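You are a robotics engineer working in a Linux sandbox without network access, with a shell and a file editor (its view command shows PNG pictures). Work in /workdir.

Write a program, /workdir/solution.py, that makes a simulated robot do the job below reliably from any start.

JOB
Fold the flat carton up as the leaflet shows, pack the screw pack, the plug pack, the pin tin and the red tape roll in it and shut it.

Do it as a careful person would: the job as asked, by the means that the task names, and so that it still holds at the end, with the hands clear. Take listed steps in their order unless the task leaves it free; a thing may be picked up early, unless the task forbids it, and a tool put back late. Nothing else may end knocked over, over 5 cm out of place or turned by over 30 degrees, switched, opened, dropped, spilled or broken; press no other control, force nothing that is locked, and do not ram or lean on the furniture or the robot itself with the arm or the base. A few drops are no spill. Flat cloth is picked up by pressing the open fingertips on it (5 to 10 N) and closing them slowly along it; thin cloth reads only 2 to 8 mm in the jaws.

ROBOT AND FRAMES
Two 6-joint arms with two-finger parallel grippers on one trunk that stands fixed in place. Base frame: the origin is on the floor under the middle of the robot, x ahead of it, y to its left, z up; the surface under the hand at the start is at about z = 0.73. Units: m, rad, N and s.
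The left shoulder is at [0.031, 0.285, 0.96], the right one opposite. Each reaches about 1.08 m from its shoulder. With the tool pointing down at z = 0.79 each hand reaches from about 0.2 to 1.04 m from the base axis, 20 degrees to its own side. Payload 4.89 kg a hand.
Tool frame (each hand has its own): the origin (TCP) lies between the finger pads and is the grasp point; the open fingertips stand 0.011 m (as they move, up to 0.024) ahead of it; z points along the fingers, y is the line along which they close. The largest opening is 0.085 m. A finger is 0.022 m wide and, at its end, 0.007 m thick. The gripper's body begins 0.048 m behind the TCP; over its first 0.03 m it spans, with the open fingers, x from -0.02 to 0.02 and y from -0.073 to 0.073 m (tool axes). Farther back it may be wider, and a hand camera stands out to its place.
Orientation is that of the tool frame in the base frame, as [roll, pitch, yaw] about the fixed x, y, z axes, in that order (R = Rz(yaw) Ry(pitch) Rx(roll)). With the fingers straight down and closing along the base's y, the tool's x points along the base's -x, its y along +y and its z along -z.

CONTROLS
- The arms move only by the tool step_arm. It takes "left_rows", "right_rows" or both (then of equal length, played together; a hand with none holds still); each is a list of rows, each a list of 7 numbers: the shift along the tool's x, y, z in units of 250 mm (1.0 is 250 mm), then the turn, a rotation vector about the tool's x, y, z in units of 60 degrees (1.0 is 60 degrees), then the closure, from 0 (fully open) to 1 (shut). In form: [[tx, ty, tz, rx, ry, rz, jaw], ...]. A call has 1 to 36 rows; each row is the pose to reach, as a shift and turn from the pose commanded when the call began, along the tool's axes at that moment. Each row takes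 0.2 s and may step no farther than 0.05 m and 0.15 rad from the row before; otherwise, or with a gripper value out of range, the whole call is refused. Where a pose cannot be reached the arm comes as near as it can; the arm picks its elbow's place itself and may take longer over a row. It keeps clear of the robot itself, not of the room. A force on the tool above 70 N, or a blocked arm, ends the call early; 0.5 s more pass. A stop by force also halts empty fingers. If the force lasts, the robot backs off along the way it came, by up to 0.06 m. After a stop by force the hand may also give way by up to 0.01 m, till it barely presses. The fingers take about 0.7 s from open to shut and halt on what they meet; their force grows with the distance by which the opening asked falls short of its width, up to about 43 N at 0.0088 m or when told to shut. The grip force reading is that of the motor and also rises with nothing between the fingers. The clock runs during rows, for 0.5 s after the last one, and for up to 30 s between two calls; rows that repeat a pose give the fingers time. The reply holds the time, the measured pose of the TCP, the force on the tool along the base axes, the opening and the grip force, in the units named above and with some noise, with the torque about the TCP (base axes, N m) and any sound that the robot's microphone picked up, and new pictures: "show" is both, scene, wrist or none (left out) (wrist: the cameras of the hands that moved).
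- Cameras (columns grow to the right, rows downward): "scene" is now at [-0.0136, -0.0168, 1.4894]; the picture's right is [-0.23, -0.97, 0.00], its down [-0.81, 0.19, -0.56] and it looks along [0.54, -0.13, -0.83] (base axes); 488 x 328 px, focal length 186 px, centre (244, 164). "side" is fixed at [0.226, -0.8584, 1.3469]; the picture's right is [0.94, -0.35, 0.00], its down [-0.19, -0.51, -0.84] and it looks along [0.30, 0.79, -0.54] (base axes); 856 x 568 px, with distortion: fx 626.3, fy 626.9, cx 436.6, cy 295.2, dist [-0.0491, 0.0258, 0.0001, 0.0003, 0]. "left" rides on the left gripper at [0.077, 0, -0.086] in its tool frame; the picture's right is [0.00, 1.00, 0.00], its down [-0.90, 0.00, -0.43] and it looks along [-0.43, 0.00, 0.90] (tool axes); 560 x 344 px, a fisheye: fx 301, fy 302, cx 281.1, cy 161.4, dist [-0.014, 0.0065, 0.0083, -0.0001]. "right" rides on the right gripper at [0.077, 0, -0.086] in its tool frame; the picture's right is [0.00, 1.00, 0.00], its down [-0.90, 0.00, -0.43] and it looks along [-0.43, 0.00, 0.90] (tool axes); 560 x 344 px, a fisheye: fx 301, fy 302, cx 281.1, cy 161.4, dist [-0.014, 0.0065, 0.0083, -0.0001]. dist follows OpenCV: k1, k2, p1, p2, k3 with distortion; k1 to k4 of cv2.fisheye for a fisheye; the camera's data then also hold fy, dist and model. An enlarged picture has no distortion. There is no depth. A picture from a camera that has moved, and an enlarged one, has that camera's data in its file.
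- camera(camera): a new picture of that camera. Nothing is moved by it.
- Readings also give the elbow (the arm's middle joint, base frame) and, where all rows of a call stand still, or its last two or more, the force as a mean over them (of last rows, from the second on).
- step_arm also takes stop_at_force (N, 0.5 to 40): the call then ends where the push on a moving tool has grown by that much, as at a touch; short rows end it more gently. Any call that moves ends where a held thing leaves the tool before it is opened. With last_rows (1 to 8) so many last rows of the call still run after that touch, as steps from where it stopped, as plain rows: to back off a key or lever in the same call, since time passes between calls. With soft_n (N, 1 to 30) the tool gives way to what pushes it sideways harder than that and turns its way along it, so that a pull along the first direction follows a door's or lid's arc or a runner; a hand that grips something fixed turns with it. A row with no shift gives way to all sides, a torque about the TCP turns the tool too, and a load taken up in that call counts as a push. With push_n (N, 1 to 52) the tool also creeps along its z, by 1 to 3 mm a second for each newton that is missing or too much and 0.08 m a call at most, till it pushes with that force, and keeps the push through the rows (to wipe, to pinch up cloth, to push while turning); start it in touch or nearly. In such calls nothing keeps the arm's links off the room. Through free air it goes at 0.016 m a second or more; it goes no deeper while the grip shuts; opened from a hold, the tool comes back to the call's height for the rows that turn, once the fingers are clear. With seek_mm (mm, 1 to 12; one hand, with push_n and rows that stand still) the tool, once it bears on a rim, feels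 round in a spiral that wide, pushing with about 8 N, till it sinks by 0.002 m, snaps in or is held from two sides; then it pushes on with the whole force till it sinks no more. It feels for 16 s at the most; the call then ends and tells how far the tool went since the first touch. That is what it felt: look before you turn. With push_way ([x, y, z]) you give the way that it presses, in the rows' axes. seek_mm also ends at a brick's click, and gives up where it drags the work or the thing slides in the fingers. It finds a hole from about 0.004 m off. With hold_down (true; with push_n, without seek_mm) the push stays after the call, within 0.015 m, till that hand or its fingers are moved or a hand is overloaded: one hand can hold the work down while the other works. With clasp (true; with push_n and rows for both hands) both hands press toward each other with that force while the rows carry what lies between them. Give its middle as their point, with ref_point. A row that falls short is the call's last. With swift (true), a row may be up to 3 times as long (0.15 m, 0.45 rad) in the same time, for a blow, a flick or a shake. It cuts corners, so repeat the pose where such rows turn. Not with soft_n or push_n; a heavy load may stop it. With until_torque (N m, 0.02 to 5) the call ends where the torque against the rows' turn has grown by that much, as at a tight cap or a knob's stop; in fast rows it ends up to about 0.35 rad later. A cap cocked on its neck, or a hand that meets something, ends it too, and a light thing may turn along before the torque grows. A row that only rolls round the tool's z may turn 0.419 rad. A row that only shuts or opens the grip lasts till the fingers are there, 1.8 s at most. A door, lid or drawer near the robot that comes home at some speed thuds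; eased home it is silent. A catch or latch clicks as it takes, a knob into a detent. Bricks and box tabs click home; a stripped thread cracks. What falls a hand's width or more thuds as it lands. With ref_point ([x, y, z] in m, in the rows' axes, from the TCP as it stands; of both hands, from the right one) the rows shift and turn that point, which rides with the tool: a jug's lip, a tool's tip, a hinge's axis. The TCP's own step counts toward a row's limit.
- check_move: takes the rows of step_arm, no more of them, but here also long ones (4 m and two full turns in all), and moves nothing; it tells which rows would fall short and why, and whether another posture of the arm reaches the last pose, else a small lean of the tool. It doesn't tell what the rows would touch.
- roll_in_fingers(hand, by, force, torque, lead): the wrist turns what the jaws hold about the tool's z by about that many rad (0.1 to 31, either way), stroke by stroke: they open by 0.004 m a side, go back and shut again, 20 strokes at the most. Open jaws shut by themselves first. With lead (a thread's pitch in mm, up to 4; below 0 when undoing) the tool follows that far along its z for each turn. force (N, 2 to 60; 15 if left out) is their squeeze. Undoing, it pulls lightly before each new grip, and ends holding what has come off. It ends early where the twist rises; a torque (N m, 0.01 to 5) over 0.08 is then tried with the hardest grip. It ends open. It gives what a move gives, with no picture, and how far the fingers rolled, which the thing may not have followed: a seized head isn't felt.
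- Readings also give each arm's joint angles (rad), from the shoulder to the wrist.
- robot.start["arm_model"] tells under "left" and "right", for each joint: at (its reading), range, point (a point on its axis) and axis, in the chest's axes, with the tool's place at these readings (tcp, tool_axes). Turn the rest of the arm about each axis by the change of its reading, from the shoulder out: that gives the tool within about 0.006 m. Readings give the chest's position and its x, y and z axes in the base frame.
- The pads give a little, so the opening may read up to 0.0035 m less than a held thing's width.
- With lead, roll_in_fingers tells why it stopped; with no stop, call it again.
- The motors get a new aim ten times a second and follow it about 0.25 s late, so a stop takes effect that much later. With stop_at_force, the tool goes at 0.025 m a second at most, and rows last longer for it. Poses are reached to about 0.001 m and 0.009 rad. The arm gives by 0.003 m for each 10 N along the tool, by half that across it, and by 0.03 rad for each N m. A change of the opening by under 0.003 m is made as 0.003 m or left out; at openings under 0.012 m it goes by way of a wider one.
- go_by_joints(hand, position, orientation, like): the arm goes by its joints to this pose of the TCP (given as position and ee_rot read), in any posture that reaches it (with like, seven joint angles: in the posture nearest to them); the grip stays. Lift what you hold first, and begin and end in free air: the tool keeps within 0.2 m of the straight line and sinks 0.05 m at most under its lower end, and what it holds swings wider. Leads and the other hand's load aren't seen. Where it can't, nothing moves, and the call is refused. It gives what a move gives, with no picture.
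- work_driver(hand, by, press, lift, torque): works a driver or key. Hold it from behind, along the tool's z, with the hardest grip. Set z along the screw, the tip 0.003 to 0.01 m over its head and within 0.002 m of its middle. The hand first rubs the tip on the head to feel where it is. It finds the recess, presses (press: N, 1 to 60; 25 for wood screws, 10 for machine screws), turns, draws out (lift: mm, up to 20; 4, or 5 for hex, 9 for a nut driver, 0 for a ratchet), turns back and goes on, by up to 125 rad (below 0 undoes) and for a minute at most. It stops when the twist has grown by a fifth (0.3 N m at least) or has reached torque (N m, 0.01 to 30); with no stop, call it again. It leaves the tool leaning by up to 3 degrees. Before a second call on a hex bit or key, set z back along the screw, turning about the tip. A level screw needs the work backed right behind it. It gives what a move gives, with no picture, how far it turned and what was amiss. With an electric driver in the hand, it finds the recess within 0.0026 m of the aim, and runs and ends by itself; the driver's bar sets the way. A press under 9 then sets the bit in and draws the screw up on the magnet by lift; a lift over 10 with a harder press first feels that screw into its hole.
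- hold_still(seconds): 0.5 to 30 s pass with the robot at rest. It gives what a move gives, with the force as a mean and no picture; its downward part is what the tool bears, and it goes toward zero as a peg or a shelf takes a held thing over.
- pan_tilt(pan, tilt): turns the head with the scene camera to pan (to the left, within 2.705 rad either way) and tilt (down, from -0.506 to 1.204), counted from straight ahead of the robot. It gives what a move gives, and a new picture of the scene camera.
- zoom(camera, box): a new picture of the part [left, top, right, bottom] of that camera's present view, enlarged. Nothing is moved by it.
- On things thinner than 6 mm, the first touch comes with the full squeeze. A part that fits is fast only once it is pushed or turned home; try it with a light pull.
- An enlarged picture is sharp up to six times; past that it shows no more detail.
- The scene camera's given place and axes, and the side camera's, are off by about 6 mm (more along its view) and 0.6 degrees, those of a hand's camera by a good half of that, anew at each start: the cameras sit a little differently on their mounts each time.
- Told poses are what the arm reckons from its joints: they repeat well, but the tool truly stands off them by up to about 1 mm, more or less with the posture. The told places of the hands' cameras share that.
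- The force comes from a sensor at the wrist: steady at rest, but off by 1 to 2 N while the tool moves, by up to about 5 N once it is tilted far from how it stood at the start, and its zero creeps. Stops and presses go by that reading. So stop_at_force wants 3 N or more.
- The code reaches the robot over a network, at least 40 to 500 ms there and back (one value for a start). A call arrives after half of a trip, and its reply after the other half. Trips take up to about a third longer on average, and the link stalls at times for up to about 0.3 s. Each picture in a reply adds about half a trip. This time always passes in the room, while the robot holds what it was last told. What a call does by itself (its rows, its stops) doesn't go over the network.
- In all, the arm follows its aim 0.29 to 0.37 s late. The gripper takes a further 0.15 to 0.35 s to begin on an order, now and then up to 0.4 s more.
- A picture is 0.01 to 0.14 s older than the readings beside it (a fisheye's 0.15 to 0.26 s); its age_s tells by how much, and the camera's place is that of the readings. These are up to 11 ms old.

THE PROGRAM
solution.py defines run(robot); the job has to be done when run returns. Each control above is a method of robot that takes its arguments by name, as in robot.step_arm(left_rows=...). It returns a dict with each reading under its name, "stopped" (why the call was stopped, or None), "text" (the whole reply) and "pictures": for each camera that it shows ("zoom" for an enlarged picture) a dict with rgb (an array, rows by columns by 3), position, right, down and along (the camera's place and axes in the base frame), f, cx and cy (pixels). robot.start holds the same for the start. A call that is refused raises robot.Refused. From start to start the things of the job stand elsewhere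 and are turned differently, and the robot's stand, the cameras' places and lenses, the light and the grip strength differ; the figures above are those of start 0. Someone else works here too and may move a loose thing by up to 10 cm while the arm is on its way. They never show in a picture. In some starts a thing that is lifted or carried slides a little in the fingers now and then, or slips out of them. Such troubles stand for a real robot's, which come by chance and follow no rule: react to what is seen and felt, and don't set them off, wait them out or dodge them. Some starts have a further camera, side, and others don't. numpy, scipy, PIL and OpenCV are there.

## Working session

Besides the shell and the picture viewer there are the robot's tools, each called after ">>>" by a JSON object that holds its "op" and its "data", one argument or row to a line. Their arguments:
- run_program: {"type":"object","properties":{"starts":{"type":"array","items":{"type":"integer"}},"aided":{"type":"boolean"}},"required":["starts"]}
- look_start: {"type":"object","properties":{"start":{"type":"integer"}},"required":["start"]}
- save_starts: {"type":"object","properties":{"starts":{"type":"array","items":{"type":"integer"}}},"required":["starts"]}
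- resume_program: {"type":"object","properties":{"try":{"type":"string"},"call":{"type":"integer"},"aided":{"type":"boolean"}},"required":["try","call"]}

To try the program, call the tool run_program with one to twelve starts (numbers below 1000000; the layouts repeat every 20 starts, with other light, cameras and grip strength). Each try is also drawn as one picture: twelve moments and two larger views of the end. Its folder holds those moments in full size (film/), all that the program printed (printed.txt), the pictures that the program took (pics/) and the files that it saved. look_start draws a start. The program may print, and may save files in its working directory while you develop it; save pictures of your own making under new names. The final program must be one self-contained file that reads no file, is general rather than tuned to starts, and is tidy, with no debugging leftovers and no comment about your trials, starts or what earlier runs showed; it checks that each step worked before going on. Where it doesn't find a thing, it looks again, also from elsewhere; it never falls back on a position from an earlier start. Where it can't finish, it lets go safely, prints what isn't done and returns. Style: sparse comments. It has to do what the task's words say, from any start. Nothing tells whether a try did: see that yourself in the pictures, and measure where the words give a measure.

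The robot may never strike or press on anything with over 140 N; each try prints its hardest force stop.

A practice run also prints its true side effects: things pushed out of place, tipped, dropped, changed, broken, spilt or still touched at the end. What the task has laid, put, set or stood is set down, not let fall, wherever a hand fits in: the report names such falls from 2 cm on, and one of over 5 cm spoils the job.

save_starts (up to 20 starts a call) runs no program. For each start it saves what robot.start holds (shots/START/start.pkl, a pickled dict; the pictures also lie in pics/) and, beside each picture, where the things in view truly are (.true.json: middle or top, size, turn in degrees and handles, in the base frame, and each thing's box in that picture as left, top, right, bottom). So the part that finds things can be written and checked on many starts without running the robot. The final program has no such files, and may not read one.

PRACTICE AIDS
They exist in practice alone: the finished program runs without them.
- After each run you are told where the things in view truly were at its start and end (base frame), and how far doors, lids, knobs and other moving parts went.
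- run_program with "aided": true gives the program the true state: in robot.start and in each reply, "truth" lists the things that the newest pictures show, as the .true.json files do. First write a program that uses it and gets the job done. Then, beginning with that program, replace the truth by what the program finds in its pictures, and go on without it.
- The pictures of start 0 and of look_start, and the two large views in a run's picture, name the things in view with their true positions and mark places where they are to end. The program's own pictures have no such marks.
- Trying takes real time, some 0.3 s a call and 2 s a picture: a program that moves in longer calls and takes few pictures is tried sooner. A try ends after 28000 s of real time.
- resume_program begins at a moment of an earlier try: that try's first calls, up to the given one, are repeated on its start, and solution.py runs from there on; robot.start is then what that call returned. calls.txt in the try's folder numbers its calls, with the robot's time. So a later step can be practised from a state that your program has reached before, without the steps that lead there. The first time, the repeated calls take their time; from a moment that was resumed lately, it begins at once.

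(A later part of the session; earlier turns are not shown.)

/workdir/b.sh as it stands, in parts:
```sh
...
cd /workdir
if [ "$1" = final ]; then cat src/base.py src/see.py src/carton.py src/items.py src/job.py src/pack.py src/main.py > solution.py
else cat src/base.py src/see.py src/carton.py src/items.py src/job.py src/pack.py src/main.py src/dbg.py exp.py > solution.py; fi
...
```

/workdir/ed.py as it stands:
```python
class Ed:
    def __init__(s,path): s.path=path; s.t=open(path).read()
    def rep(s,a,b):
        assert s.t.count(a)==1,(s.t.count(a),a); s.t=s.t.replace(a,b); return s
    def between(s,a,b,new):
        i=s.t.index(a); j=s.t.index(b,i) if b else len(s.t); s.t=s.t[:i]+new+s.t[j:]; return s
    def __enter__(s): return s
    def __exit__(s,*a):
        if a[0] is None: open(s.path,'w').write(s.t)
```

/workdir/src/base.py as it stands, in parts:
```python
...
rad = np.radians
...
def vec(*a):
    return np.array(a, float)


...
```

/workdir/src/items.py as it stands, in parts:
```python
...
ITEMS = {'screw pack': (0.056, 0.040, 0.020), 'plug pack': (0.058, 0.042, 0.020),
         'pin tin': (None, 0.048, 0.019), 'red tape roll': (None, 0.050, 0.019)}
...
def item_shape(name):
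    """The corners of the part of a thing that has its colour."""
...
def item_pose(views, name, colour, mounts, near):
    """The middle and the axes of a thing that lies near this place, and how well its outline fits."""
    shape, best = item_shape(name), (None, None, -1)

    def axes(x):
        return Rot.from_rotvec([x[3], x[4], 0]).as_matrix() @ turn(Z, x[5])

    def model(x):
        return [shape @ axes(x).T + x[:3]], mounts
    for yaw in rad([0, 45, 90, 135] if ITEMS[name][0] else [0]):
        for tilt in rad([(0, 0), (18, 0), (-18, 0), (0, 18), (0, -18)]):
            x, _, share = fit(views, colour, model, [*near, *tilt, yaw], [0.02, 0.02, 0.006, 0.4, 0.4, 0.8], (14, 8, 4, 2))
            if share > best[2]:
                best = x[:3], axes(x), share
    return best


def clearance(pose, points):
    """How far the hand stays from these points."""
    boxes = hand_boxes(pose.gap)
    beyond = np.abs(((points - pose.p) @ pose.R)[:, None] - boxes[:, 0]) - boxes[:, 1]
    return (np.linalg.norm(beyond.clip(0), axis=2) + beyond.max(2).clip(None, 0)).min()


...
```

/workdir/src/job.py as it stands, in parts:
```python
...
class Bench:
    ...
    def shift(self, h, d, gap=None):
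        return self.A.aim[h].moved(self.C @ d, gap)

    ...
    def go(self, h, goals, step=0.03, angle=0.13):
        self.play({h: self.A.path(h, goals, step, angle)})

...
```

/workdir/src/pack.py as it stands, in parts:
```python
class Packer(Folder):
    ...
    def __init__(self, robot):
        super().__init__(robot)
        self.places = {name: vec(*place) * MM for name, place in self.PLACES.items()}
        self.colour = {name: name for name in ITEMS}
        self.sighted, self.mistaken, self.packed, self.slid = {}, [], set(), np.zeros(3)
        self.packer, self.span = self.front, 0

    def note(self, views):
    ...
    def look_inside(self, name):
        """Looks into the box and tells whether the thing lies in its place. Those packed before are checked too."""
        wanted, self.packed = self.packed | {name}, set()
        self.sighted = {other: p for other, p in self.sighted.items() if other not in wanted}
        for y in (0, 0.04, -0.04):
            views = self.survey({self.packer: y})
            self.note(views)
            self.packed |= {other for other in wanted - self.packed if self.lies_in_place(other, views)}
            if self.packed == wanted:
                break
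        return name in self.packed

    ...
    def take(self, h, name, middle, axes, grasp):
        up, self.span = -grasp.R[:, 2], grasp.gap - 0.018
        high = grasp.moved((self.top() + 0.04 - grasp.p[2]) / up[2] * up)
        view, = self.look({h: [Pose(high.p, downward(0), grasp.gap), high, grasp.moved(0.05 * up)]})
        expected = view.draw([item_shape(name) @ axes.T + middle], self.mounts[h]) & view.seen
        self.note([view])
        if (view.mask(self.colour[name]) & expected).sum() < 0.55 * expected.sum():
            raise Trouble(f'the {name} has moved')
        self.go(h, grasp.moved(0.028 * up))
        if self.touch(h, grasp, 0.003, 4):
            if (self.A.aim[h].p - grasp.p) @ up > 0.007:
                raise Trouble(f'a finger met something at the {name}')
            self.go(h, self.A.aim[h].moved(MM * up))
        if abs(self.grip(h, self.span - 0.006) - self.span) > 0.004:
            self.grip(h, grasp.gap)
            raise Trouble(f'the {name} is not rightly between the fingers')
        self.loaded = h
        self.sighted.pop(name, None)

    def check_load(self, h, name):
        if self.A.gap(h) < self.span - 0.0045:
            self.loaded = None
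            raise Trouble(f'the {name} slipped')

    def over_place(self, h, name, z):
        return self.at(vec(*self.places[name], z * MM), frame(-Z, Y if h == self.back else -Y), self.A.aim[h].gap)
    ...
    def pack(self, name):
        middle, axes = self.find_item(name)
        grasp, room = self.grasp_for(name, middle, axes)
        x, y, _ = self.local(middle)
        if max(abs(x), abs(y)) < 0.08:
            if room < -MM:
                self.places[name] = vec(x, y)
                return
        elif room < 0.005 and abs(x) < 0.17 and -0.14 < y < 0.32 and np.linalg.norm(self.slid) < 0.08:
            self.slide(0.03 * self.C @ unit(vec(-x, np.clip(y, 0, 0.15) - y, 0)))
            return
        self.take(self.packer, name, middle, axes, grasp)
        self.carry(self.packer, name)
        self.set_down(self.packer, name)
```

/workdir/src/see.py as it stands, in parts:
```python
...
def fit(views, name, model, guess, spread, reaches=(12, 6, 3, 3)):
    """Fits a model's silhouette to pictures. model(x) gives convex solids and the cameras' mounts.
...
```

```bash
cd /workdir; python3 - <<'E'
from ed import Ed
with Ed('src/pack.py') as e:
    e.rep("""        self.sighted, self.mistaken, self.packed, self.slid = {}, [], set(), np.zeros(3)
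        self.packer, self.span = self.front, 0
""", """        self.sighted, self.mistaken, self.laid, self.packed = {}, [], set(), set()
        self.packer, self.span, self.slid = self.front, 0, np.zeros(3)
""")
    e.rep("""        wanted, self.packed = self.packed | {name}, set()
""", """        wanted, self.packed = (self.packed | {name}) & self.laid, set()
""")
    e.rep("""        self.loaded = h
""", """        self.loaded = h
        self.laid.discard(name)
""")
    e.rep("""        self.loaded = None
        self.go(h, self.shift(h, 0.1 * Z))
""", """        self.loaded = None
        self.laid.add(name)
        self.go(h, self.shift(h, 0.1 * Z))
""")
    e.rep("""                self.places[name] = vec(x, y)
""", """                self.places[name] = vec(x, y)
                self.laid.add(name)
""")
with Ed('src/items.py') as e:
    e.between("    for yaw in rad([0, 45, 90, 135] if ITEMS[name][0] else [0]):", "def clearance", """
    def best_of(guesses):
        spread = [0.02, 0.02, 0.006, 0.4, 0.4, 0.8]
        return max((fit(views, colour, model, guess, spread, (14, 8, 4, 2)) for guess in guesses), key=lambda f: f[2])
    yaws = rad([0, 45, 90, 135] if ITEMS[name][0] else [0])
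    x, _, share = best_of([*near, *tilt, yaw] for yaw in yaws for tilt in rad([(0, 0), (18, 0), (-18, 0), (0, 18), (0, -18)]))
    if share < 0.7:
        steep = best_of([*(near + 0.014 * Z), tilt * np.cos(way), tilt * np.sin(way), way + yaw]
                        for tilt in rad([50, 90]) for way in rad(np.arange(0, 360, 45)) for yaw in yaws[::2])
        if steep[2] > share + 0.1:
            x, _, share = steep
    return x[:3], axes(x), share


""")
    e.rep("    shape, best = item_shape(name), (None, None, -1)\n", "    shape = item_shape(name)\n")
E
sed -n '/^def item_pose/,/^def clearance/p' src/items.py; grep -B1 SURVEY runs/055_start102/log.txt | grep -E "^#|fl=" | cut -c1-60 | tail -14 | head -4
```

```text
def item_pose(views, name, colour, mounts, near):
    """The middle and the axes of a thing that lies near this place, and how well its outline fits."""
    shape = item_shape(name)

    def axes(x):
        return Rot.from_rotvec([x[3], x[4], 0]).as_matrix() @ turn(Z, x[5])

    def model(x):
        return [shape @ axes(x).T + x[:3]], mounts

    def best_of(guesses):
        spread = [0.02, 0.02, 0.006, 0.4, 0.4, 0.8]
        return max((fit(views, colour, model, guess, spread, (14, 8, 4, 2)) for guess in guesses), key=lambda f: f[2])
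    yaws = rad([0, 45, 90, 135] if ITEMS[name][0] else [0])
    x, _, share = best_of([*near, *tilt, yaw] for yaw in yaws for tilt in rad([(0, 0), (18, 0), (-18, 0), (0, 18), (0, -18)]))
    if share < 0.7:
        steep = best_of([*(near + 0.014 * Z), tilt * np.cos(way), tilt * np.sin(way), way + yaw]
                        for tilt in rad([50, 90]) for way in rad(np.arange(0, 360, 45)) for yaw in yaws[::2])
        if steep[2] > share + 0.1:
            x, _, share = steep
    return x[:3], axes(x), share


def clearance(pose, points):
#167 t=472 look:573<look_over:594 | F tip=[-29.9, -100.2, 15
   SURVEY moved=(-1.6,0.5,0.4) share=0.91 w-=99 w+=103 be-=8
#182 t=526 look:573<look_over:594 | B tip=[-27.9, -0.5, 159.
   SURVEY moved=(-0.9,-0.7,-0.0) share=0.95 w-=100 w+=103 be
```

```bash
cd /workdir && wc -l src/*.py && cat b.sh
```

```text
    10 src/aid.py
   167 src/base.py
   102 src/carton.py
   127 src/dbg.py
    34 src/exp_042.py
   329 src/fold.py
   329 src/fold_v1_works.py
    66 src/items.py
   506 src/job.py
   384 src/job_042.py
   506 src/job_055.py
   110 src/main.py
   200 src/pack.py
   116 src/pack_042.py
   135 src/pack_044.py
   197 src/pack_055.py
   140 src/see.py
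  1079 src/sol_042.py
  4537 total
#!/bin/bash
cd /workdir
if [ "$1" = final ]; then cat src/base.py src/see.py src/carton.py src/items.py src/job.py src/pack.py src/main.py > solution.py
else cat src/base.py src/see.py src/carton.py src/items.py src/job.py src/pack.py src/main.py src/dbg.py exp.py > solution.py; fi
python3 -m py_compile solution.py && python3 -m pyflakes solution.py 2>/dev/null | head
```

```bash
cd /workdir && cat src/base.py src/see.py
```

```text
"""Folds a flat mailer carton, packs four things in it and shuts it."""
import itertools
import re

import cv2
import numpy as np
from scipy.spatial.transform import Rotation as Rot

HANDS = ('left', 'right')
X, Y, Z = np.eye(3)
MM = 0.001
TABLE = 0.73
OPEN = 0.085
FINGER_W, FINGER_T = 11 * MM, 6.5 * MM  # half width, thickness
HALF = 1.5 * MM  # half the card's thickness
rad = np.radians


class Trouble(Exception):
    pass


def vec(*a):
    return np.array(a, float)


def unit(v):
    return v / np.linalg.norm(v)


def turn(axis, angle):
    return Rot.from_rotvec(unit(axis) * angle).as_matrix()


def rotvec(R):
    return Rot.from_matrix(R).as_rotvec()


def swing(d, n, deg):
    """The direction d, turned towards n."""
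    return d * np.cos(rad(deg)) + n * np.sin(rad(deg))


def frame(z, x):
    """Tool axes with the fingers along z and the camera towards x."""
    z = unit(z)
    x = unit(x - (x @ z) * z)
    return np.column_stack([x, np.cross(z, x), z])


def downward(deg):
    """Tool axes with the fingers down and the camera turned from the robot's side towards its left."""
    return frame(-Z, swing(-X, Y, deg))


def blend(a, b, n):
    return [np.add(a, k * np.subtract(b, a)) for k in np.arange(1, n + 1) / n]


def tip_reach(gap):
    """How far the fingertips stand ahead of the TCP at this opening."""
    s = (gap / 2 - 0.005) / 0.057
    return 0.0105 + 0.057 * (np.sqrt(1 - s * s) - 0.753)


def hand_boxes(gap):
    """The hand as boxes in the tool's frame, each a middle and half its size: fingers, links, body, camera."""
    w, boxes = gap / 2 / MM, []
    for s in (1, -1):
        boxes += [((0, s * (w + 4.5), (tip_reach(gap) / MM - 27) / 2), (11, 4.5, (tip_reach(gap) / MM + 27) / 2)),
                  ((0, s * (w + 7), -37), (13, 14, 11))]
    boxes += [((0, 0, -63), (20, 45 + 0.66 * w, 15)), ((0, 0, -170), (42, 42, 92)), ((55, 0, -95), (45, 25, 25))]
    return np.array(boxes) * MM


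class Pose:
    def __init__(self, p, R, gap):
        self.p, self.R, self.gap = np.array(p, float), np.array(R, float), float(gap)

    def moved(self, d=(0, 0, 0), gap=None):
        return Pose(self.p + d, self.R, self.gap if gap is None else gap)

    def turned(self, point, Q):
        return Pose(point + Q @ (self.p - point), Q @ self.R, self.gap)

    def towards(self, o, t):
        R = self.R @ Rot.from_rotvec(t * rotvec(self.R.T @ o.R)).as_matrix()
        return Pose(self.p + t * (o.p - self.p), R, self.gap + t * (o.gap - self.gap))

    def tip(self):
        return self.p + self.R[:, 2] * tip_reach(self.gap)


class Arms:
    """Moves the hands through poses given in the base frame."""

    def __init__(self, robot):
        self.robot, self.last, self.heard = robot, robot.start, ''
        self.aim = {h: self.pose(h) for h in HANDS}
        self.camera = {}
        for h, q in self.aim.items():
            pic = robot.start['pictures'][h]
            axes = np.column_stack([pic['right'], pic['down'], pic['along']])
            self.camera[h] = q.R.T @ (pic['position'] - q.p), q.R.T @ axes

    def pose(self, h):
        R = Rot.from_euler('xyz', self.last[h + '_ee_rot']).as_matrix()
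        return Pose(self.last[h + '_position'], R, self.gap(h))

    def gap(self, h):
        return min(self.last[h + '_finger_gap'], OPEN)

    def sync(self, h):
        self.aim[h] = self.pose(h).moved(gap=self.aim[h].gap)

    def rows(self, h, poses):
        a = self.aim[h]
        return [[*map(float, a.R.T @ (q.p - a.p) / 0.25), *map(float, rotvec(a.R.T @ q.R) / rad(60)),
                 float(np.clip(1 - q.gap / OPEN, 0, 1))] for q in poses]

    def path(self, h, goals, step=0.03, angle=0.13):
        out, a = [], self.aim[h]
        for b in goals if isinstance(goals, list) else [goals]:
            n = max(np.linalg.norm(b.p - a.p) / step, np.linalg.norm(rotvec(a.R.T @ b.R)) / angle, 1)
            n = int(np.ceil(n - 1e-6))
            out += [a.towards(b, (i + 1) / n) for i in range(n)]
            a = b
        return out

    def play(self, paths, carrying=False, show='none', tries=10, **options):
        """Returns why the move was stopped, or None.

        It goes on after a row that falls short, and after card that slides off the fingers."""
        n = max(len(p) for p in paths.values())
        paths = {h: p + [p[-1]] * (n - len(p)) for h, p in paths.items()}
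        for i in range(0, n, 36):
            rows = {h + '_rows': self.rows(h, p[i:i + 36]) for h, p in paths.items()}
            self.last = self.robot.step_arm(**rows, show=show if i + 36 >= n else 'none', **options)
            self.heard += self.last['text']
            stop, short = self.last['stopped'], re.search(r'out of reach.*', self.last['text'])
            why = stop or (short and short.group())
            for h, p in paths.items():
                self.aim[h] = p[i:i + 36][-1]
                if why:
                    self.sync(h)
            if why:
                row = re.search(r'row (\d+)', why)
                if not row or not tries or (stop and (carrying or 'left the tool' not in stop)):
                    return why
                i = min(i + int(row.group(1)) - 1 + (0 if stop else 2), n - 1)
                rest = {h: self.path(h, p[i:]) for h, p in paths.items()}
                return self.play(rest, carrying, show, tries - 1 if i < n - 1 else 0, **options)
        return None

    def reaches(self, h, poses):
        rows = self.rows(h, poses[::len(poses) // 36 + 1])
        return 'fall short' not in self.robot.check_move(**{h + '_rows': rows})['text']

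    def wait(self, seconds):
        self.last = self.robot.hold_still(seconds=seconds)

    def looking(self, h, eye, along, top):
        """The pose that puts the hand's camera at eye, looking along, with the picture's top towards top."""
        offset, axes = self.camera[h]
        down = -unit(top - (top @ along) * along)
        R = np.column_stack([np.cross(down, along), down, along]) @ axes.T
        return Pose(eye - R @ offset, R, OPEN)


# Ranges of hue and saturation. A second range is the colour as it looks in a glare.
COLOURS = {'card': [(24, 46, 0.30, 0.64), (22, 37, 0.6, 0.78)], 'mat': [(110, 185, 0.25, 1)],
           'screw pack': [(200, 245, 0.28, 1)], 'plug pack': [(37, 62, 0.60, 1), (47, 75, 0.30, 1)],
           'pin tin': [(13, 30, 0.62, 1), (12, 21, 0.33, 1)], 'red tape roll': [(-14, 12, 0.42, 1)],
           'bare metal': [(0, 360, -1, 0.24)]}
DARKEST = {'mat': 0.06, 'pin tin': 0.19, 'bare metal': 0.25}


class View:
    """A hand camera's picture without its distortion. Nearer to the robot than brink, it may show the floor."""
    SIZE, FOCAL, CENTRE = (800, 520), 300.0, vec(400, 250)

    def __init__(self, pic, hand, poses, brink):
        self.hand, self.p = hand, np.array(pic['position'], float)
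        self.R = np.column_stack([pic['right'], pic['down'], pic['along']])
        lens = np.array([[pic['f'], 0, pic['cx']], [0, pic['fy'], pic['cy']], [0, 0, 1]], float)
        plain = np.array([[self.FOCAL, 0, self.CENTRE[0]], [0, self.FOCAL, self.CENTRE[1]], [0, 0, 1]])
        maps = cv2.fisheye.initUndistortRectifyMap(lens, np.array(pic['dist'], float), np.eye(3), plain,
                                                   self.SIZE, cv2.CV_32FC1)
        rgb = cv2.remap(np.asarray(pic['rgb'], np.float32) / 255, *maps, cv2.INTER_LINEAR)
        signs = np.array(list(itertools.product((-1, 1), repeat=3)))
        hands = [(middle + signs * half) @ q.R.T + q.p for h, q in poses.items()
                 for middle, half in hand_boxes(q.gap)[:5 if h == hand else 7]]
        hands = [box for box in hands if ((box - self.p) @ self.R[:, 2]).max() > 0.02]
        hidden = cv2.dilate(np.uint8(self.draw(hands, np.zeros(6))), np.ones((21, 21), np.uint8))
        self.seen = (cv2.erode(np.uint8(rgb.max(2) > 0), np.ones((5, 5), np.uint8)) > 0) & (hidden == 0)
        self.rgb = cv2.GaussianBlur(rgb, (0, 0), 0.7)
        self.hsv = cv2.cvtColor(self.rgb, cv2.COLOR_RGB2HSV)
        card, value = self.mask('card'), self.hsv[..., 2]
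        ground = self.on_plane(np.indices(self.SIZE).T, TABLE, np.zeros(6))
        floor = (ground[..., 0] < brink) & (value < 0.4 * np.percentile(np.append(value[card], 0), 85))
        self.card = card & ~floor

    def mask(self, name):
        h, s, v = cv2.split(self.hsv)
        fits = [((h - h0) % 360 < h1 - h0) & (s > s0) & (s <= s1) for h0, h1, s0, s1 in COLOURS[name]]
        return np.any(fits, 0) & (v > DARKEST.get(name, 0.13))

    def votes(self, expected):
        """How much each pixel speaks for card. Patches away from the expected one don't count."""
        labels = cv2.connectedComponents(opened(self.card))[1]
        stray = (np.bincount(labels[expected], minlength=labels.max() + 1) < 100)[labels] & (labels > 0)
        cases = [self.card & ~stray, self.mask('card'), self.mask('mat'), self.hsv[..., 2] > 0.25]
        return np.float32(np.select(cases, [1, 0, -0.6, -0.4]) * self.seen)

    def project(self, points, mount):
        """mount: how the camera truly sits off its told place, as a shift and a turn."""
        q = ((points - self.p) @ self.R - mount[:3]) @ Rot.from_rotvec(mount[3:]).as_matrix()
        return self.CENTRE + self.FOCAL * q[..., :2] / np.maximum(q[..., 2:], 0.01)

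    def on_plane(self, pixel, z, mount):
        ray = np.insert((pixel - self.CENTRE) / self.FOCAL, 2, 1, -1) @ (self.R @ Rot.from_rotvec(mount[3:]).as_matrix()).T
        eye = self.p + self.R @ mount[:3]
        return eye + ray * (z - eye[2]) / np.minimum(ray[..., 2:], -1e-3)

    def draw(self, solids, mount):
        image = np.zeros(self.SIZE[::-1], np.uint8)
        for s in solids:
            hull = cv2.convexHull(np.int32(16 * self.project(s, mount).clip(-2000, 2000)))
            cv2.fillConvexPoly(image, hull, 1, shift=4)
        return image > 0

    def outline(self, solids, mount):
        """Points of the silhouette of convex solids, each as two corners and a share, with their normals."""
        ends, shares, first = [], [], 0
        corners = self.project(np.vstack(solids), mount)
        for s in solids:
            hull = first + cv2.convexHull(np.float32(corners[first:first + len(s)]), returnPoints=False).ravel()
            for i, j in zip(hull, np.roll(hull, -1)):
                n = int(min(np.linalg.norm(corners[j] - corners[i]), 600) / 5 + 0.7)
                ends += [(i, j)] * n
                shares += list((np.arange(n) + 0.5) / max(n, 1))
            first += len(s)
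        ends, shares = np.array(ends, int).reshape(-1, 2), np.array(shares)[:, None]
        along = corners[ends[:, 1]] - corners[ends[:, 0]]
        normals = along[:, ::-1] * (1, -1) / np.linalg.norm(along, axis=1, keepdims=True)
        at = self.project(between(np.vstack(solids), ends, shares), mount)
        free = ~sample(self.draw(solids, mount), at, normals, np.arange(2, 8.0)).any(1)
        free &= sample(self.seen, at, normals, np.arange(-4, 5.0, 4)).all(1)
        return ends[free], shares[free], at[free], normals[free]

    def edges(self, name, at, normals, reach):
        """How far along each normal the colour ends; nan where it doesn't."""
        steps = np.arange(-reach - 3, reach + 3.1, 0.5)
        mask = self.mask(name)
        sure, shade = (self.card, self.rgb @ np.float32([1, -0.5, -0.5])) if name == 'card' else (mask, mask)
        inside, beyond, level = (sample(a, at, normals, steps) for a in (mask, sure, shade))
        fall = (level[:, :-2] - level[:, 2:]).clip(0)
        blur = cv2.GaussianBlur(fall, (9, 1), 1.5)[:, 5:-5] * (inside[:, :-12] > 0.7) * (beyond[:, 12:] < 0.3)
        near = np.abs(steps[1:-1] - steps[6:-6][blur.argmax(1), None]) <= 2
        weight = near * fall ** 2 + 1e-12
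        return np.where(blur.max(1) > 0.012, weight @ steps[1:-1] / weight.sum(1), np.nan)


def opened(mask):
    return cv2.morphologyEx(np.uint8(mask), cv2.MORPH_OPEN, np.ones((3, 3), np.uint8))


def between(corners, ends, shares):
    return corners[ends[:, 0]] * (1 - shares) + corners[ends[:, 1]] * shares


def sample(image, at, normals, steps):
    if not len(at):
        return np.zeros((0, len(steps)), np.float32)
    grid = np.float32(at[:, None] + normals[:, None] * steps[:, None])
    return cv2.remap(np.float32(image), grid, None, cv2.INTER_LINEAR)


def fit(views, name, model, guess, spread, reaches=(12, 6, 3, 3)):
    """Fits a model's silhouette to pictures. model(x) gives convex solids and the cameras' mounts.

    Returns x, its uncertainty, and the share of the outline that was found in its place."""
    step, guess, spread = np.zeros(len(guess)), np.array(guess, float), np.array(spread, float)
    for reach in reaches:
        solids, mounts = model(guess + spread * step)
        found, total = [], 0
        for view in views:
            ends, shares, at, normals = view.outline(solids, mounts[view.hand])
            if len(at):
                off = view.edges(name, at, normals, reach)
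                ok = np.isfinite(off)
                found.append((view, ends[ok], shares[ok], (at + off[:, None] * normals)[ok], normals[ok]))
                total += len(at)

        def misses(step):
            solids, mounts = model(guess + spread * step)
            corners = np.vstack(solids)
            return np.concatenate([[]] + [((v.project(between(corners, e, s), mounts[v.hand]) - at) * n).sum(1)
                                          for v, e, s, at, n in found])
        for _ in range(5):
            miss = misses(step)
            slope = np.column_stack([(misses(step + 1e-3 * e) - miss) / 1e-3 for e in np.eye(len(step))])
            weight = 0.25 / (1 + (miss / (0.3 * reach)) ** 2)
            stiff = (slope.T * weight) @ slope + np.eye(len(step))
            step = step - np.linalg.solve(stiff, slope.T @ (weight * miss) + step)
    share = (np.abs(misses(step)) < 1.5).sum() / max(total, 1)
    return guess + spread * step, spread * np.sqrt(np.diag(np.linalg.inv(stiff))), share
```

```bash
cd /workdir && cat src/pack.py src/main.py
```

```text
class Packer(Folder):
    PLACES = {'screw pack': (-37, -29), 'plug pack': (37, 32), 'pin tin': (-31, 32), 'red tape roll': (31, -29)}
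    LANE = 0.165  # how far from the carton's middle line a loaded hand passes the open lid

    def __init__(self, robot):
        super().__init__(robot)
        self.places = {name: vec(*place) * MM for name, place in self.PLACES.items()}
        self.colour = {name: name for name in ITEMS}
        self.sighted, self.mistaken, self.laid, self.packed = {}, [], set(), set()
        self.packer, self.span, self.slid = self.front, 0, np.zeros(3)

    def note(self, views):
        for name in ITEMS.keys() - self.packed:
            wrong = [p for other, p in self.mistaken if other == name]
            found = [(worth, p) for view in views
                     for worth, p in spots(view, name, self.colour[name], self.mounts[view.hand], self.c[2] + 0.008)
                     if abs(p[0] - self.mat_x) < 0.25 and all(np.linalg.norm(p - q) > 0.03 for q in wrong)]
            if found:
                self.sighted[name] = max(found, key=lambda f: f[0])[1]

    def lies_in_place(self, name, views):
        if name not in self.sighted or np.abs(self.local(self.sighted[name])[:2] - self.places[name]).max() > 0.014:
            return False
        return item_pose(views, name, self.colour[name], self.mounts, self.sighted[name])[2] > 0.5

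    def look_inside(self, name):
        """Looks into the box and tells whether the thing lies in its place. Those packed before are checked too."""
        wanted, self.packed = (self.packed | {name}) & self.laid, set()
        self.sighted = {other: p for other, p in self.sighted.items() if other not in wanted}
        for y in (0, 0.04, -0.04):
            views = self.survey({self.packer: y})
            self.note(views)
            self.packed |= {other for other in wanted - self.packed if self.lies_in_place(other, views)}
            if self.packed == wanted:
                break
        return name in self.packed

    def park(self, *hands):
        places = dict(zip(HANDS, (vec(0.45, self.c[1] + side * 0.36, TABLE + 0.28) for side in (1, -1))))
        self.A.play({h: self.A.path(h, self.route(h, Pose(places[h], downward(0), OPEN)), 0.04) for h in hands})

    def examine(self, name):
        """Looks closely where the thing was sighted. Returns its middle and its axes if it is there."""
        near, views = self.sighted.pop(name), []
        self.packer, other = HANDS if near[1] > self.c[1] else HANDS[::-1]
        self.park(other)
        for deg in (-40, 40):
            above = Pose(vec(*near[:2], max(self.c[2] + 0.16, self.top() + 0.035)), downward(deg), OPEN)
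            views += self.look({self.packer: [above] if views else self.route(self.packer, above)})
        self.note(views)
        if name in self.sighted and np.linalg.norm(self.sighted[name] - near) > 0.03:
            return None
        middle, axes, share = item_pose(views, name, self.colour[name], self.mounts, self.sighted.get(name, near))
        if share > 0.6:
            self.sighted[name] = middle
            return middle, axes
        self.mistaken.append((name, self.sighted.pop(name, near)))
        return None

    def find_item(self, name):
        for colour in self.colour[name], UNDERSIDES.get(name, name), name:
            self.colour[name], self.mistaken = colour, []
            for lookout in (None, *self.LOOKOUTS):
                if lookout:
                    self.note(self.look_out(*lookout))
                for _ in range(3):
                    if name in self.sighted and (found := self.examine(name)):
                        return found
        raise Trouble(f'the {name} was not found')

    def grasp_for(self, name, middle, axes):
        """The grasp with most room round it, and that room. It leans halfway to a thing that lies aslant."""
        length, width, _ = ITEMS[name]
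        n = unit(axes[:, 2] + Z)
        others = [item_shape(other) + p for other, p in self.sighted.items() if other != name]
        points = filled(folded(self.c, self.yaw, self.angles)[1:] + others)
        stand = np.array([(self.mat_x + 0.19 + 0.7 * z, middle[1] + y, TABLE + z)
                          for z in np.arange(0, 0.26, 0.01) for y in np.arange(-0.12, 0.12, 0.01)])
        ways = [(swing(-X, Y, deg), width) for deg in range(-120, 121, 15)]
        if length:
            ways = [(s * axes[:, i], span) for i, span in enumerate((width, length)) for s in (1, -1)]
        poses = [Pose(middle + n * (tip_reach(span) - 4 * MM), frame(-n, x), span + 0.018) for x, span in ways if x[0] < 0.7]

        def room(q):
            return min(clearance(q.moved(up * n), points) for up in np.arange(0, 0.17, 0.02))

        def worth(q):
            liking = -0.002 * q.R[0, 0] - 0.015 * abs(q.R[2, 1]) - 0.3 * q.gap
            return min(room(q), 0.012) + np.clip(clearance(q, stand), -0.01, 0.012) / 2 + liking
        best = max(poses, key=worth)
        return best, room(best)

    def slide(self, d):
        """Slides the box over the mat by its front wall."""
        self.park(self.back)
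        self.hold_front()
        self.go(self.front, self.A.aim[self.front].moved(d), 0.008)
        self.sighted |= {name: self.sighted[name] + d for name in self.packed}
        self.c, self.slid = self.c + d, self.slid + d
        self.let_go_front()

    def take(self, h, name, middle, axes, grasp):
        up, self.span = -grasp.R[:, 2], grasp.gap - 0.018
        high = grasp.moved((self.top() + 0.04 - grasp.p[2]) / up[2] * up)
        view, = self.look({h: [Pose(high.p, downward(0), grasp.gap), high, grasp.moved(0.05 * up)]})
        expected = view.draw([item_shape(name) @ axes.T + middle], self.mounts[h]) & view.seen
        self.note([view])
        if (view.mask(self.colour[name]) & expected).sum() < 0.55 * expected.sum():
            raise Trouble(f'the {name} has moved')
        self.go(h, grasp.moved(0.028 * up))
        if self.touch(h, grasp, 0.003, 4):
            if (self.A.aim[h].p - grasp.p) @ up > 0.007:
                raise Trouble(f'a finger met something at the {name}')
            self.go(h, self.A.aim[h].moved(MM * up))
        if abs(self.grip(h, self.span - 0.006) - self.span) > 0.004:
            self.grip(h, grasp.gap)
            raise Trouble(f'the {name} is not rightly between the fingers')
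        self.loaded = h
        self.laid.discard(name)
        self.sighted.pop(name, None)

    def check_load(self, h, name):
        if self.A.gap(h) < self.span - 0.0045:
            self.loaded = None
            raise Trouble(f'the {name} slipped')

    def over_place(self, h, name, z):
        return self.at(vec(*self.places[name], z * MM), frame(-Z, Y if h == self.back else -Y), self.A.aim[h].gap)

    def low_way(self, h, name, side):
        """Poses that take the thing low over the table, on this side of the open lid, to above its place."""
        now, end = self.A.aim[h], self.over_place(h, name, 80)
        x, y, _ = self.local(now.tip())
        way = [(x, y), (x, y)]
        if y > 0.08:
            out, beyond = side * max(side * x, self.LANE), max(y, 0.325)
            way[1:] = [(out, y)] if side * x > y - 0.16 else [(x, beyond), (out, beyond)]
            way += [(side * self.LANE, min(y, 0.25)), (side * self.LANE, self.places[name][1])]
        way += [self.places[name]]

        def low(p, deg):
            z = np.interp(np.abs(p).max(), (0.13, 0.16), (0.08, 0.036))
            return self.at(vec(*p, z), self.C.T @ downward(deg), now.gap)
        first, last = (np.degrees(np.arctan2(q.R[1, 0], -q.R[0, 0])) for q in (now, end))
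        poses = [now.moved(0.02 * Z), low(way[0], first), low(way[1], first), low(way[1], (first + last) / 2)]
        for a, b in zip(way[1:], way[2:]):
            poses += [low(p, last) for p in [a, *blend(a, b, np.linalg.norm(np.subtract(a, b)) // 0.024 + 1)]]
        return poses

    def way_in(self, h, name):
        """A low way that keeps clear of the leaflet and of the robot's body; failing that, one over the lid."""
        x, y, _ = self.local(self.A.aim[h].tip())
        for side in sorted(self.sides, key=lambda s: -s * (x + 0.08 * self.near[0])):
            way = self.low_way(h, name, side)
            lane = max((self.c + self.C @ vec(side * self.LANE, along, 0))[0] for along in (0, 0.25))
            free = y <= 0.08 or (side * x > 0.16 - y and lane < self.mat_x + 0.19)
            if free and self.A.reaches(h, [q.moved(-0.03 * X) for q in way]):
                return way
        lifted, *rest = self.route(h, self.over_place(h, name, 80))
        return [lifted, Pose(lifted.p, downward(0), lifted.gap), *rest]

    def carry(self, h, name):
        why = self.A.play({h: self.A.path(h, self.way_in(h, name))}, carrying=True)
        self.check_load(h, name)
        if why:
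            raise Trouble(why)

    def set_down(self, h, name):
        """Makes sure of where the box is, lowers the thing until it stands, and only then lets go."""
        centre, _, _, share = track(self.look({h: [self.A.aim[h]]}), self.mounts, self.c, self.yaw, self.angles, self.firm, ())
        for doubt in (share < 0.3 or np.linalg.norm(centre - self.c) > 0.007, True):
            if doubt:
                self.survey({h: 0})
            self.check_load(h, name)
            self.go(h, [self.over_place(h, name, 80), self.over_place(h, name, 68)])
            self.touch(h, self.over_place(h, name, 2), 0.004)
            if self.local(self.A.aim[h].tip())[2] < 0.04:
                break
        self.grip(h, self.span + 0.01)
        self.loaded = None
        self.laid.add(name)
        self.go(h, self.shift(h, 0.1 * Z))

    def pack(self, name):
        middle, axes = self.find_item(name)
        grasp, room = self.grasp_for(name, middle, axes)
        x, y, _ = self.local(middle)
        if max(abs(x), abs(y)) < 0.08:
            if room < -MM:
                self.places[name] = vec(x, y)
                self.laid.add(name)
                return
        elif room < 0.005 and abs(x) < 0.17 and -0.14 < y < 0.32 and np.linalg.norm(self.slid) < 0.08:
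            self.slide(0.03 * self.C @ unit(vec(-x, np.clip(y, 0, 0.15) - y, 0)))
            return
        self.take(self.packer, name, middle, axes, grasp)
        self.carry(self.packer, name)
        self.set_down(self.packer, name)


class Job(Packer):
    def attempt(self, act, worked, tries=4):
        """Repeats a step until it is seen to have worked."""
        for _ in range(tries):
            try:
                act()
            except Trouble as why:
                print('Trying again:', why)
                self.withdraw()
            if worked():
                return
        raise Trouble('it did not work in several tries')

    def bend(self, act, crease, least, places, *others, height=None):
        def worked():
            self.survey(places, crease, *others, height=height)
            return self.angles[crease] > least
        self.attempt(act, worked)

    def sides_up(self):
        for s in self.sides:
            self.bend(lambda: self.raise_side(s), ('side', s), 82, {self.front: -0.1}, ('front ear', s))

    def front_ears_in(self):
        for s in self.sides:
            self.bend(lambda: self.fold_front_ear(s), ('front ear', s), 62, {self.front: -0.1}, height=0.28)

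    def front_up(self):
        self.bend(self.raise_front, 'front', 25, {self.front: -0.14})

    def front_locked(self):
        def worked():
            self.survey({self.front: -0.14}, 'front')
            if self.angles['front'] < 78:
                self.clicks = 0
                self.angles.update(top=45, inner=35)
                self.survey({self.front: -0.14}, 'front', 'top', 'inner')
            return self.clicks >= 2
        self.attempt(self.lock_front, worked)
        tray = dict(front=89.5, top=92, inner=88) | {(k, s): 90.3 for k in ('side', 'front ear') for s in self.sides}
        self.angles.update(tray)
        self.firm = set(tray)
        self.withdraw([self.back])

    def back_ears_in(self):
        self.survey({self.front: -0.14, self.back: 0.2}, *(('back ear', s) for s in self.sides))
        for s in self.sides:
            self.bend(lambda: self.fold_back_ear(s), ('back ear', s), 70, {self.back: 0.2})

    def back_up(self):
        def worked():
            if self.has_lid():
                self.survey({self.front: 0.03})
            else:
                self.survey({self.front: -0.1, self.back: 0.28}, 'back')
            return self.has_lid()
        self.attempt(self.raise_back, worked)

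    def wings_in(self):
        for s in self.sides:
            self.bend(lambda: self.fold_wing(s), ('wing', s), 84, {self.front: 0.09}, height=0.32)
            self.angles['wing', s] = min(self.angles['wing', s], 99)

    def flap_in(self):
        def worked():
            self.note(self.survey({self.front: -0.1, self.back: 0.28}))
            return self.angles.get('flap', 0) > 35
        self.attempt(self.fold_flap, worked)

    def all_packed(self):
        for _ in range(4):
            for name in ITEMS:
                if name not in self.packed:
                    self.attempt(lambda: self.pack(name), lambda: self.look_inside(name), 8)
            if np.linalg.norm(self.slid) > 0.01:
                self.slide(-self.slid)
            self.survey({self.front: -0.1, self.back: 0.28})
            if self.packed == set(ITEMS):
                return
        raise Trouble('not all things are seen in the box')

    def lid_shut(self):
        def act():
            self.lower_lid()
            self.tuck_flap()

        def worked():
            self.survey({self.front: -0.14, self.back: 0.14}, 'lid', 'back')
            return self.angles['back'] > 80 and self.angles['back'] + self.angles['lid'] > 174
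        self.attempt(act, worked)


def run(robot):
    job = Job(robot)
    steps = [(job.find_carton, 'find the carton'), (job.sides_up, 'raise the sides'),
             (job.front_ears_in, 'turn in the front ears'), (job.front_up, 'raise the front wall'),
             (job.front_locked, 'roll and lock the front wall'), (job.back_ears_in, 'turn in the back ears'),
             (job.back_up, 'raise the back wall'), (job.wings_in, "fold the lid's wings"),
             (job.flap_in, "fold the lid's flap"), (job.all_packed, 'pack the four things'), (job.lid_shut, 'shut the lid')]
    try:
        while steps:
            steps[0][0]()
            steps.pop(0)
        print('The carton is folded, packed and shut.')
    except Exception as why:
        print(f'Stopped: {why}. Not done:', ', '.join(what for _, what in steps))
    job.withdraw()
    job.park(*HANDS)
```

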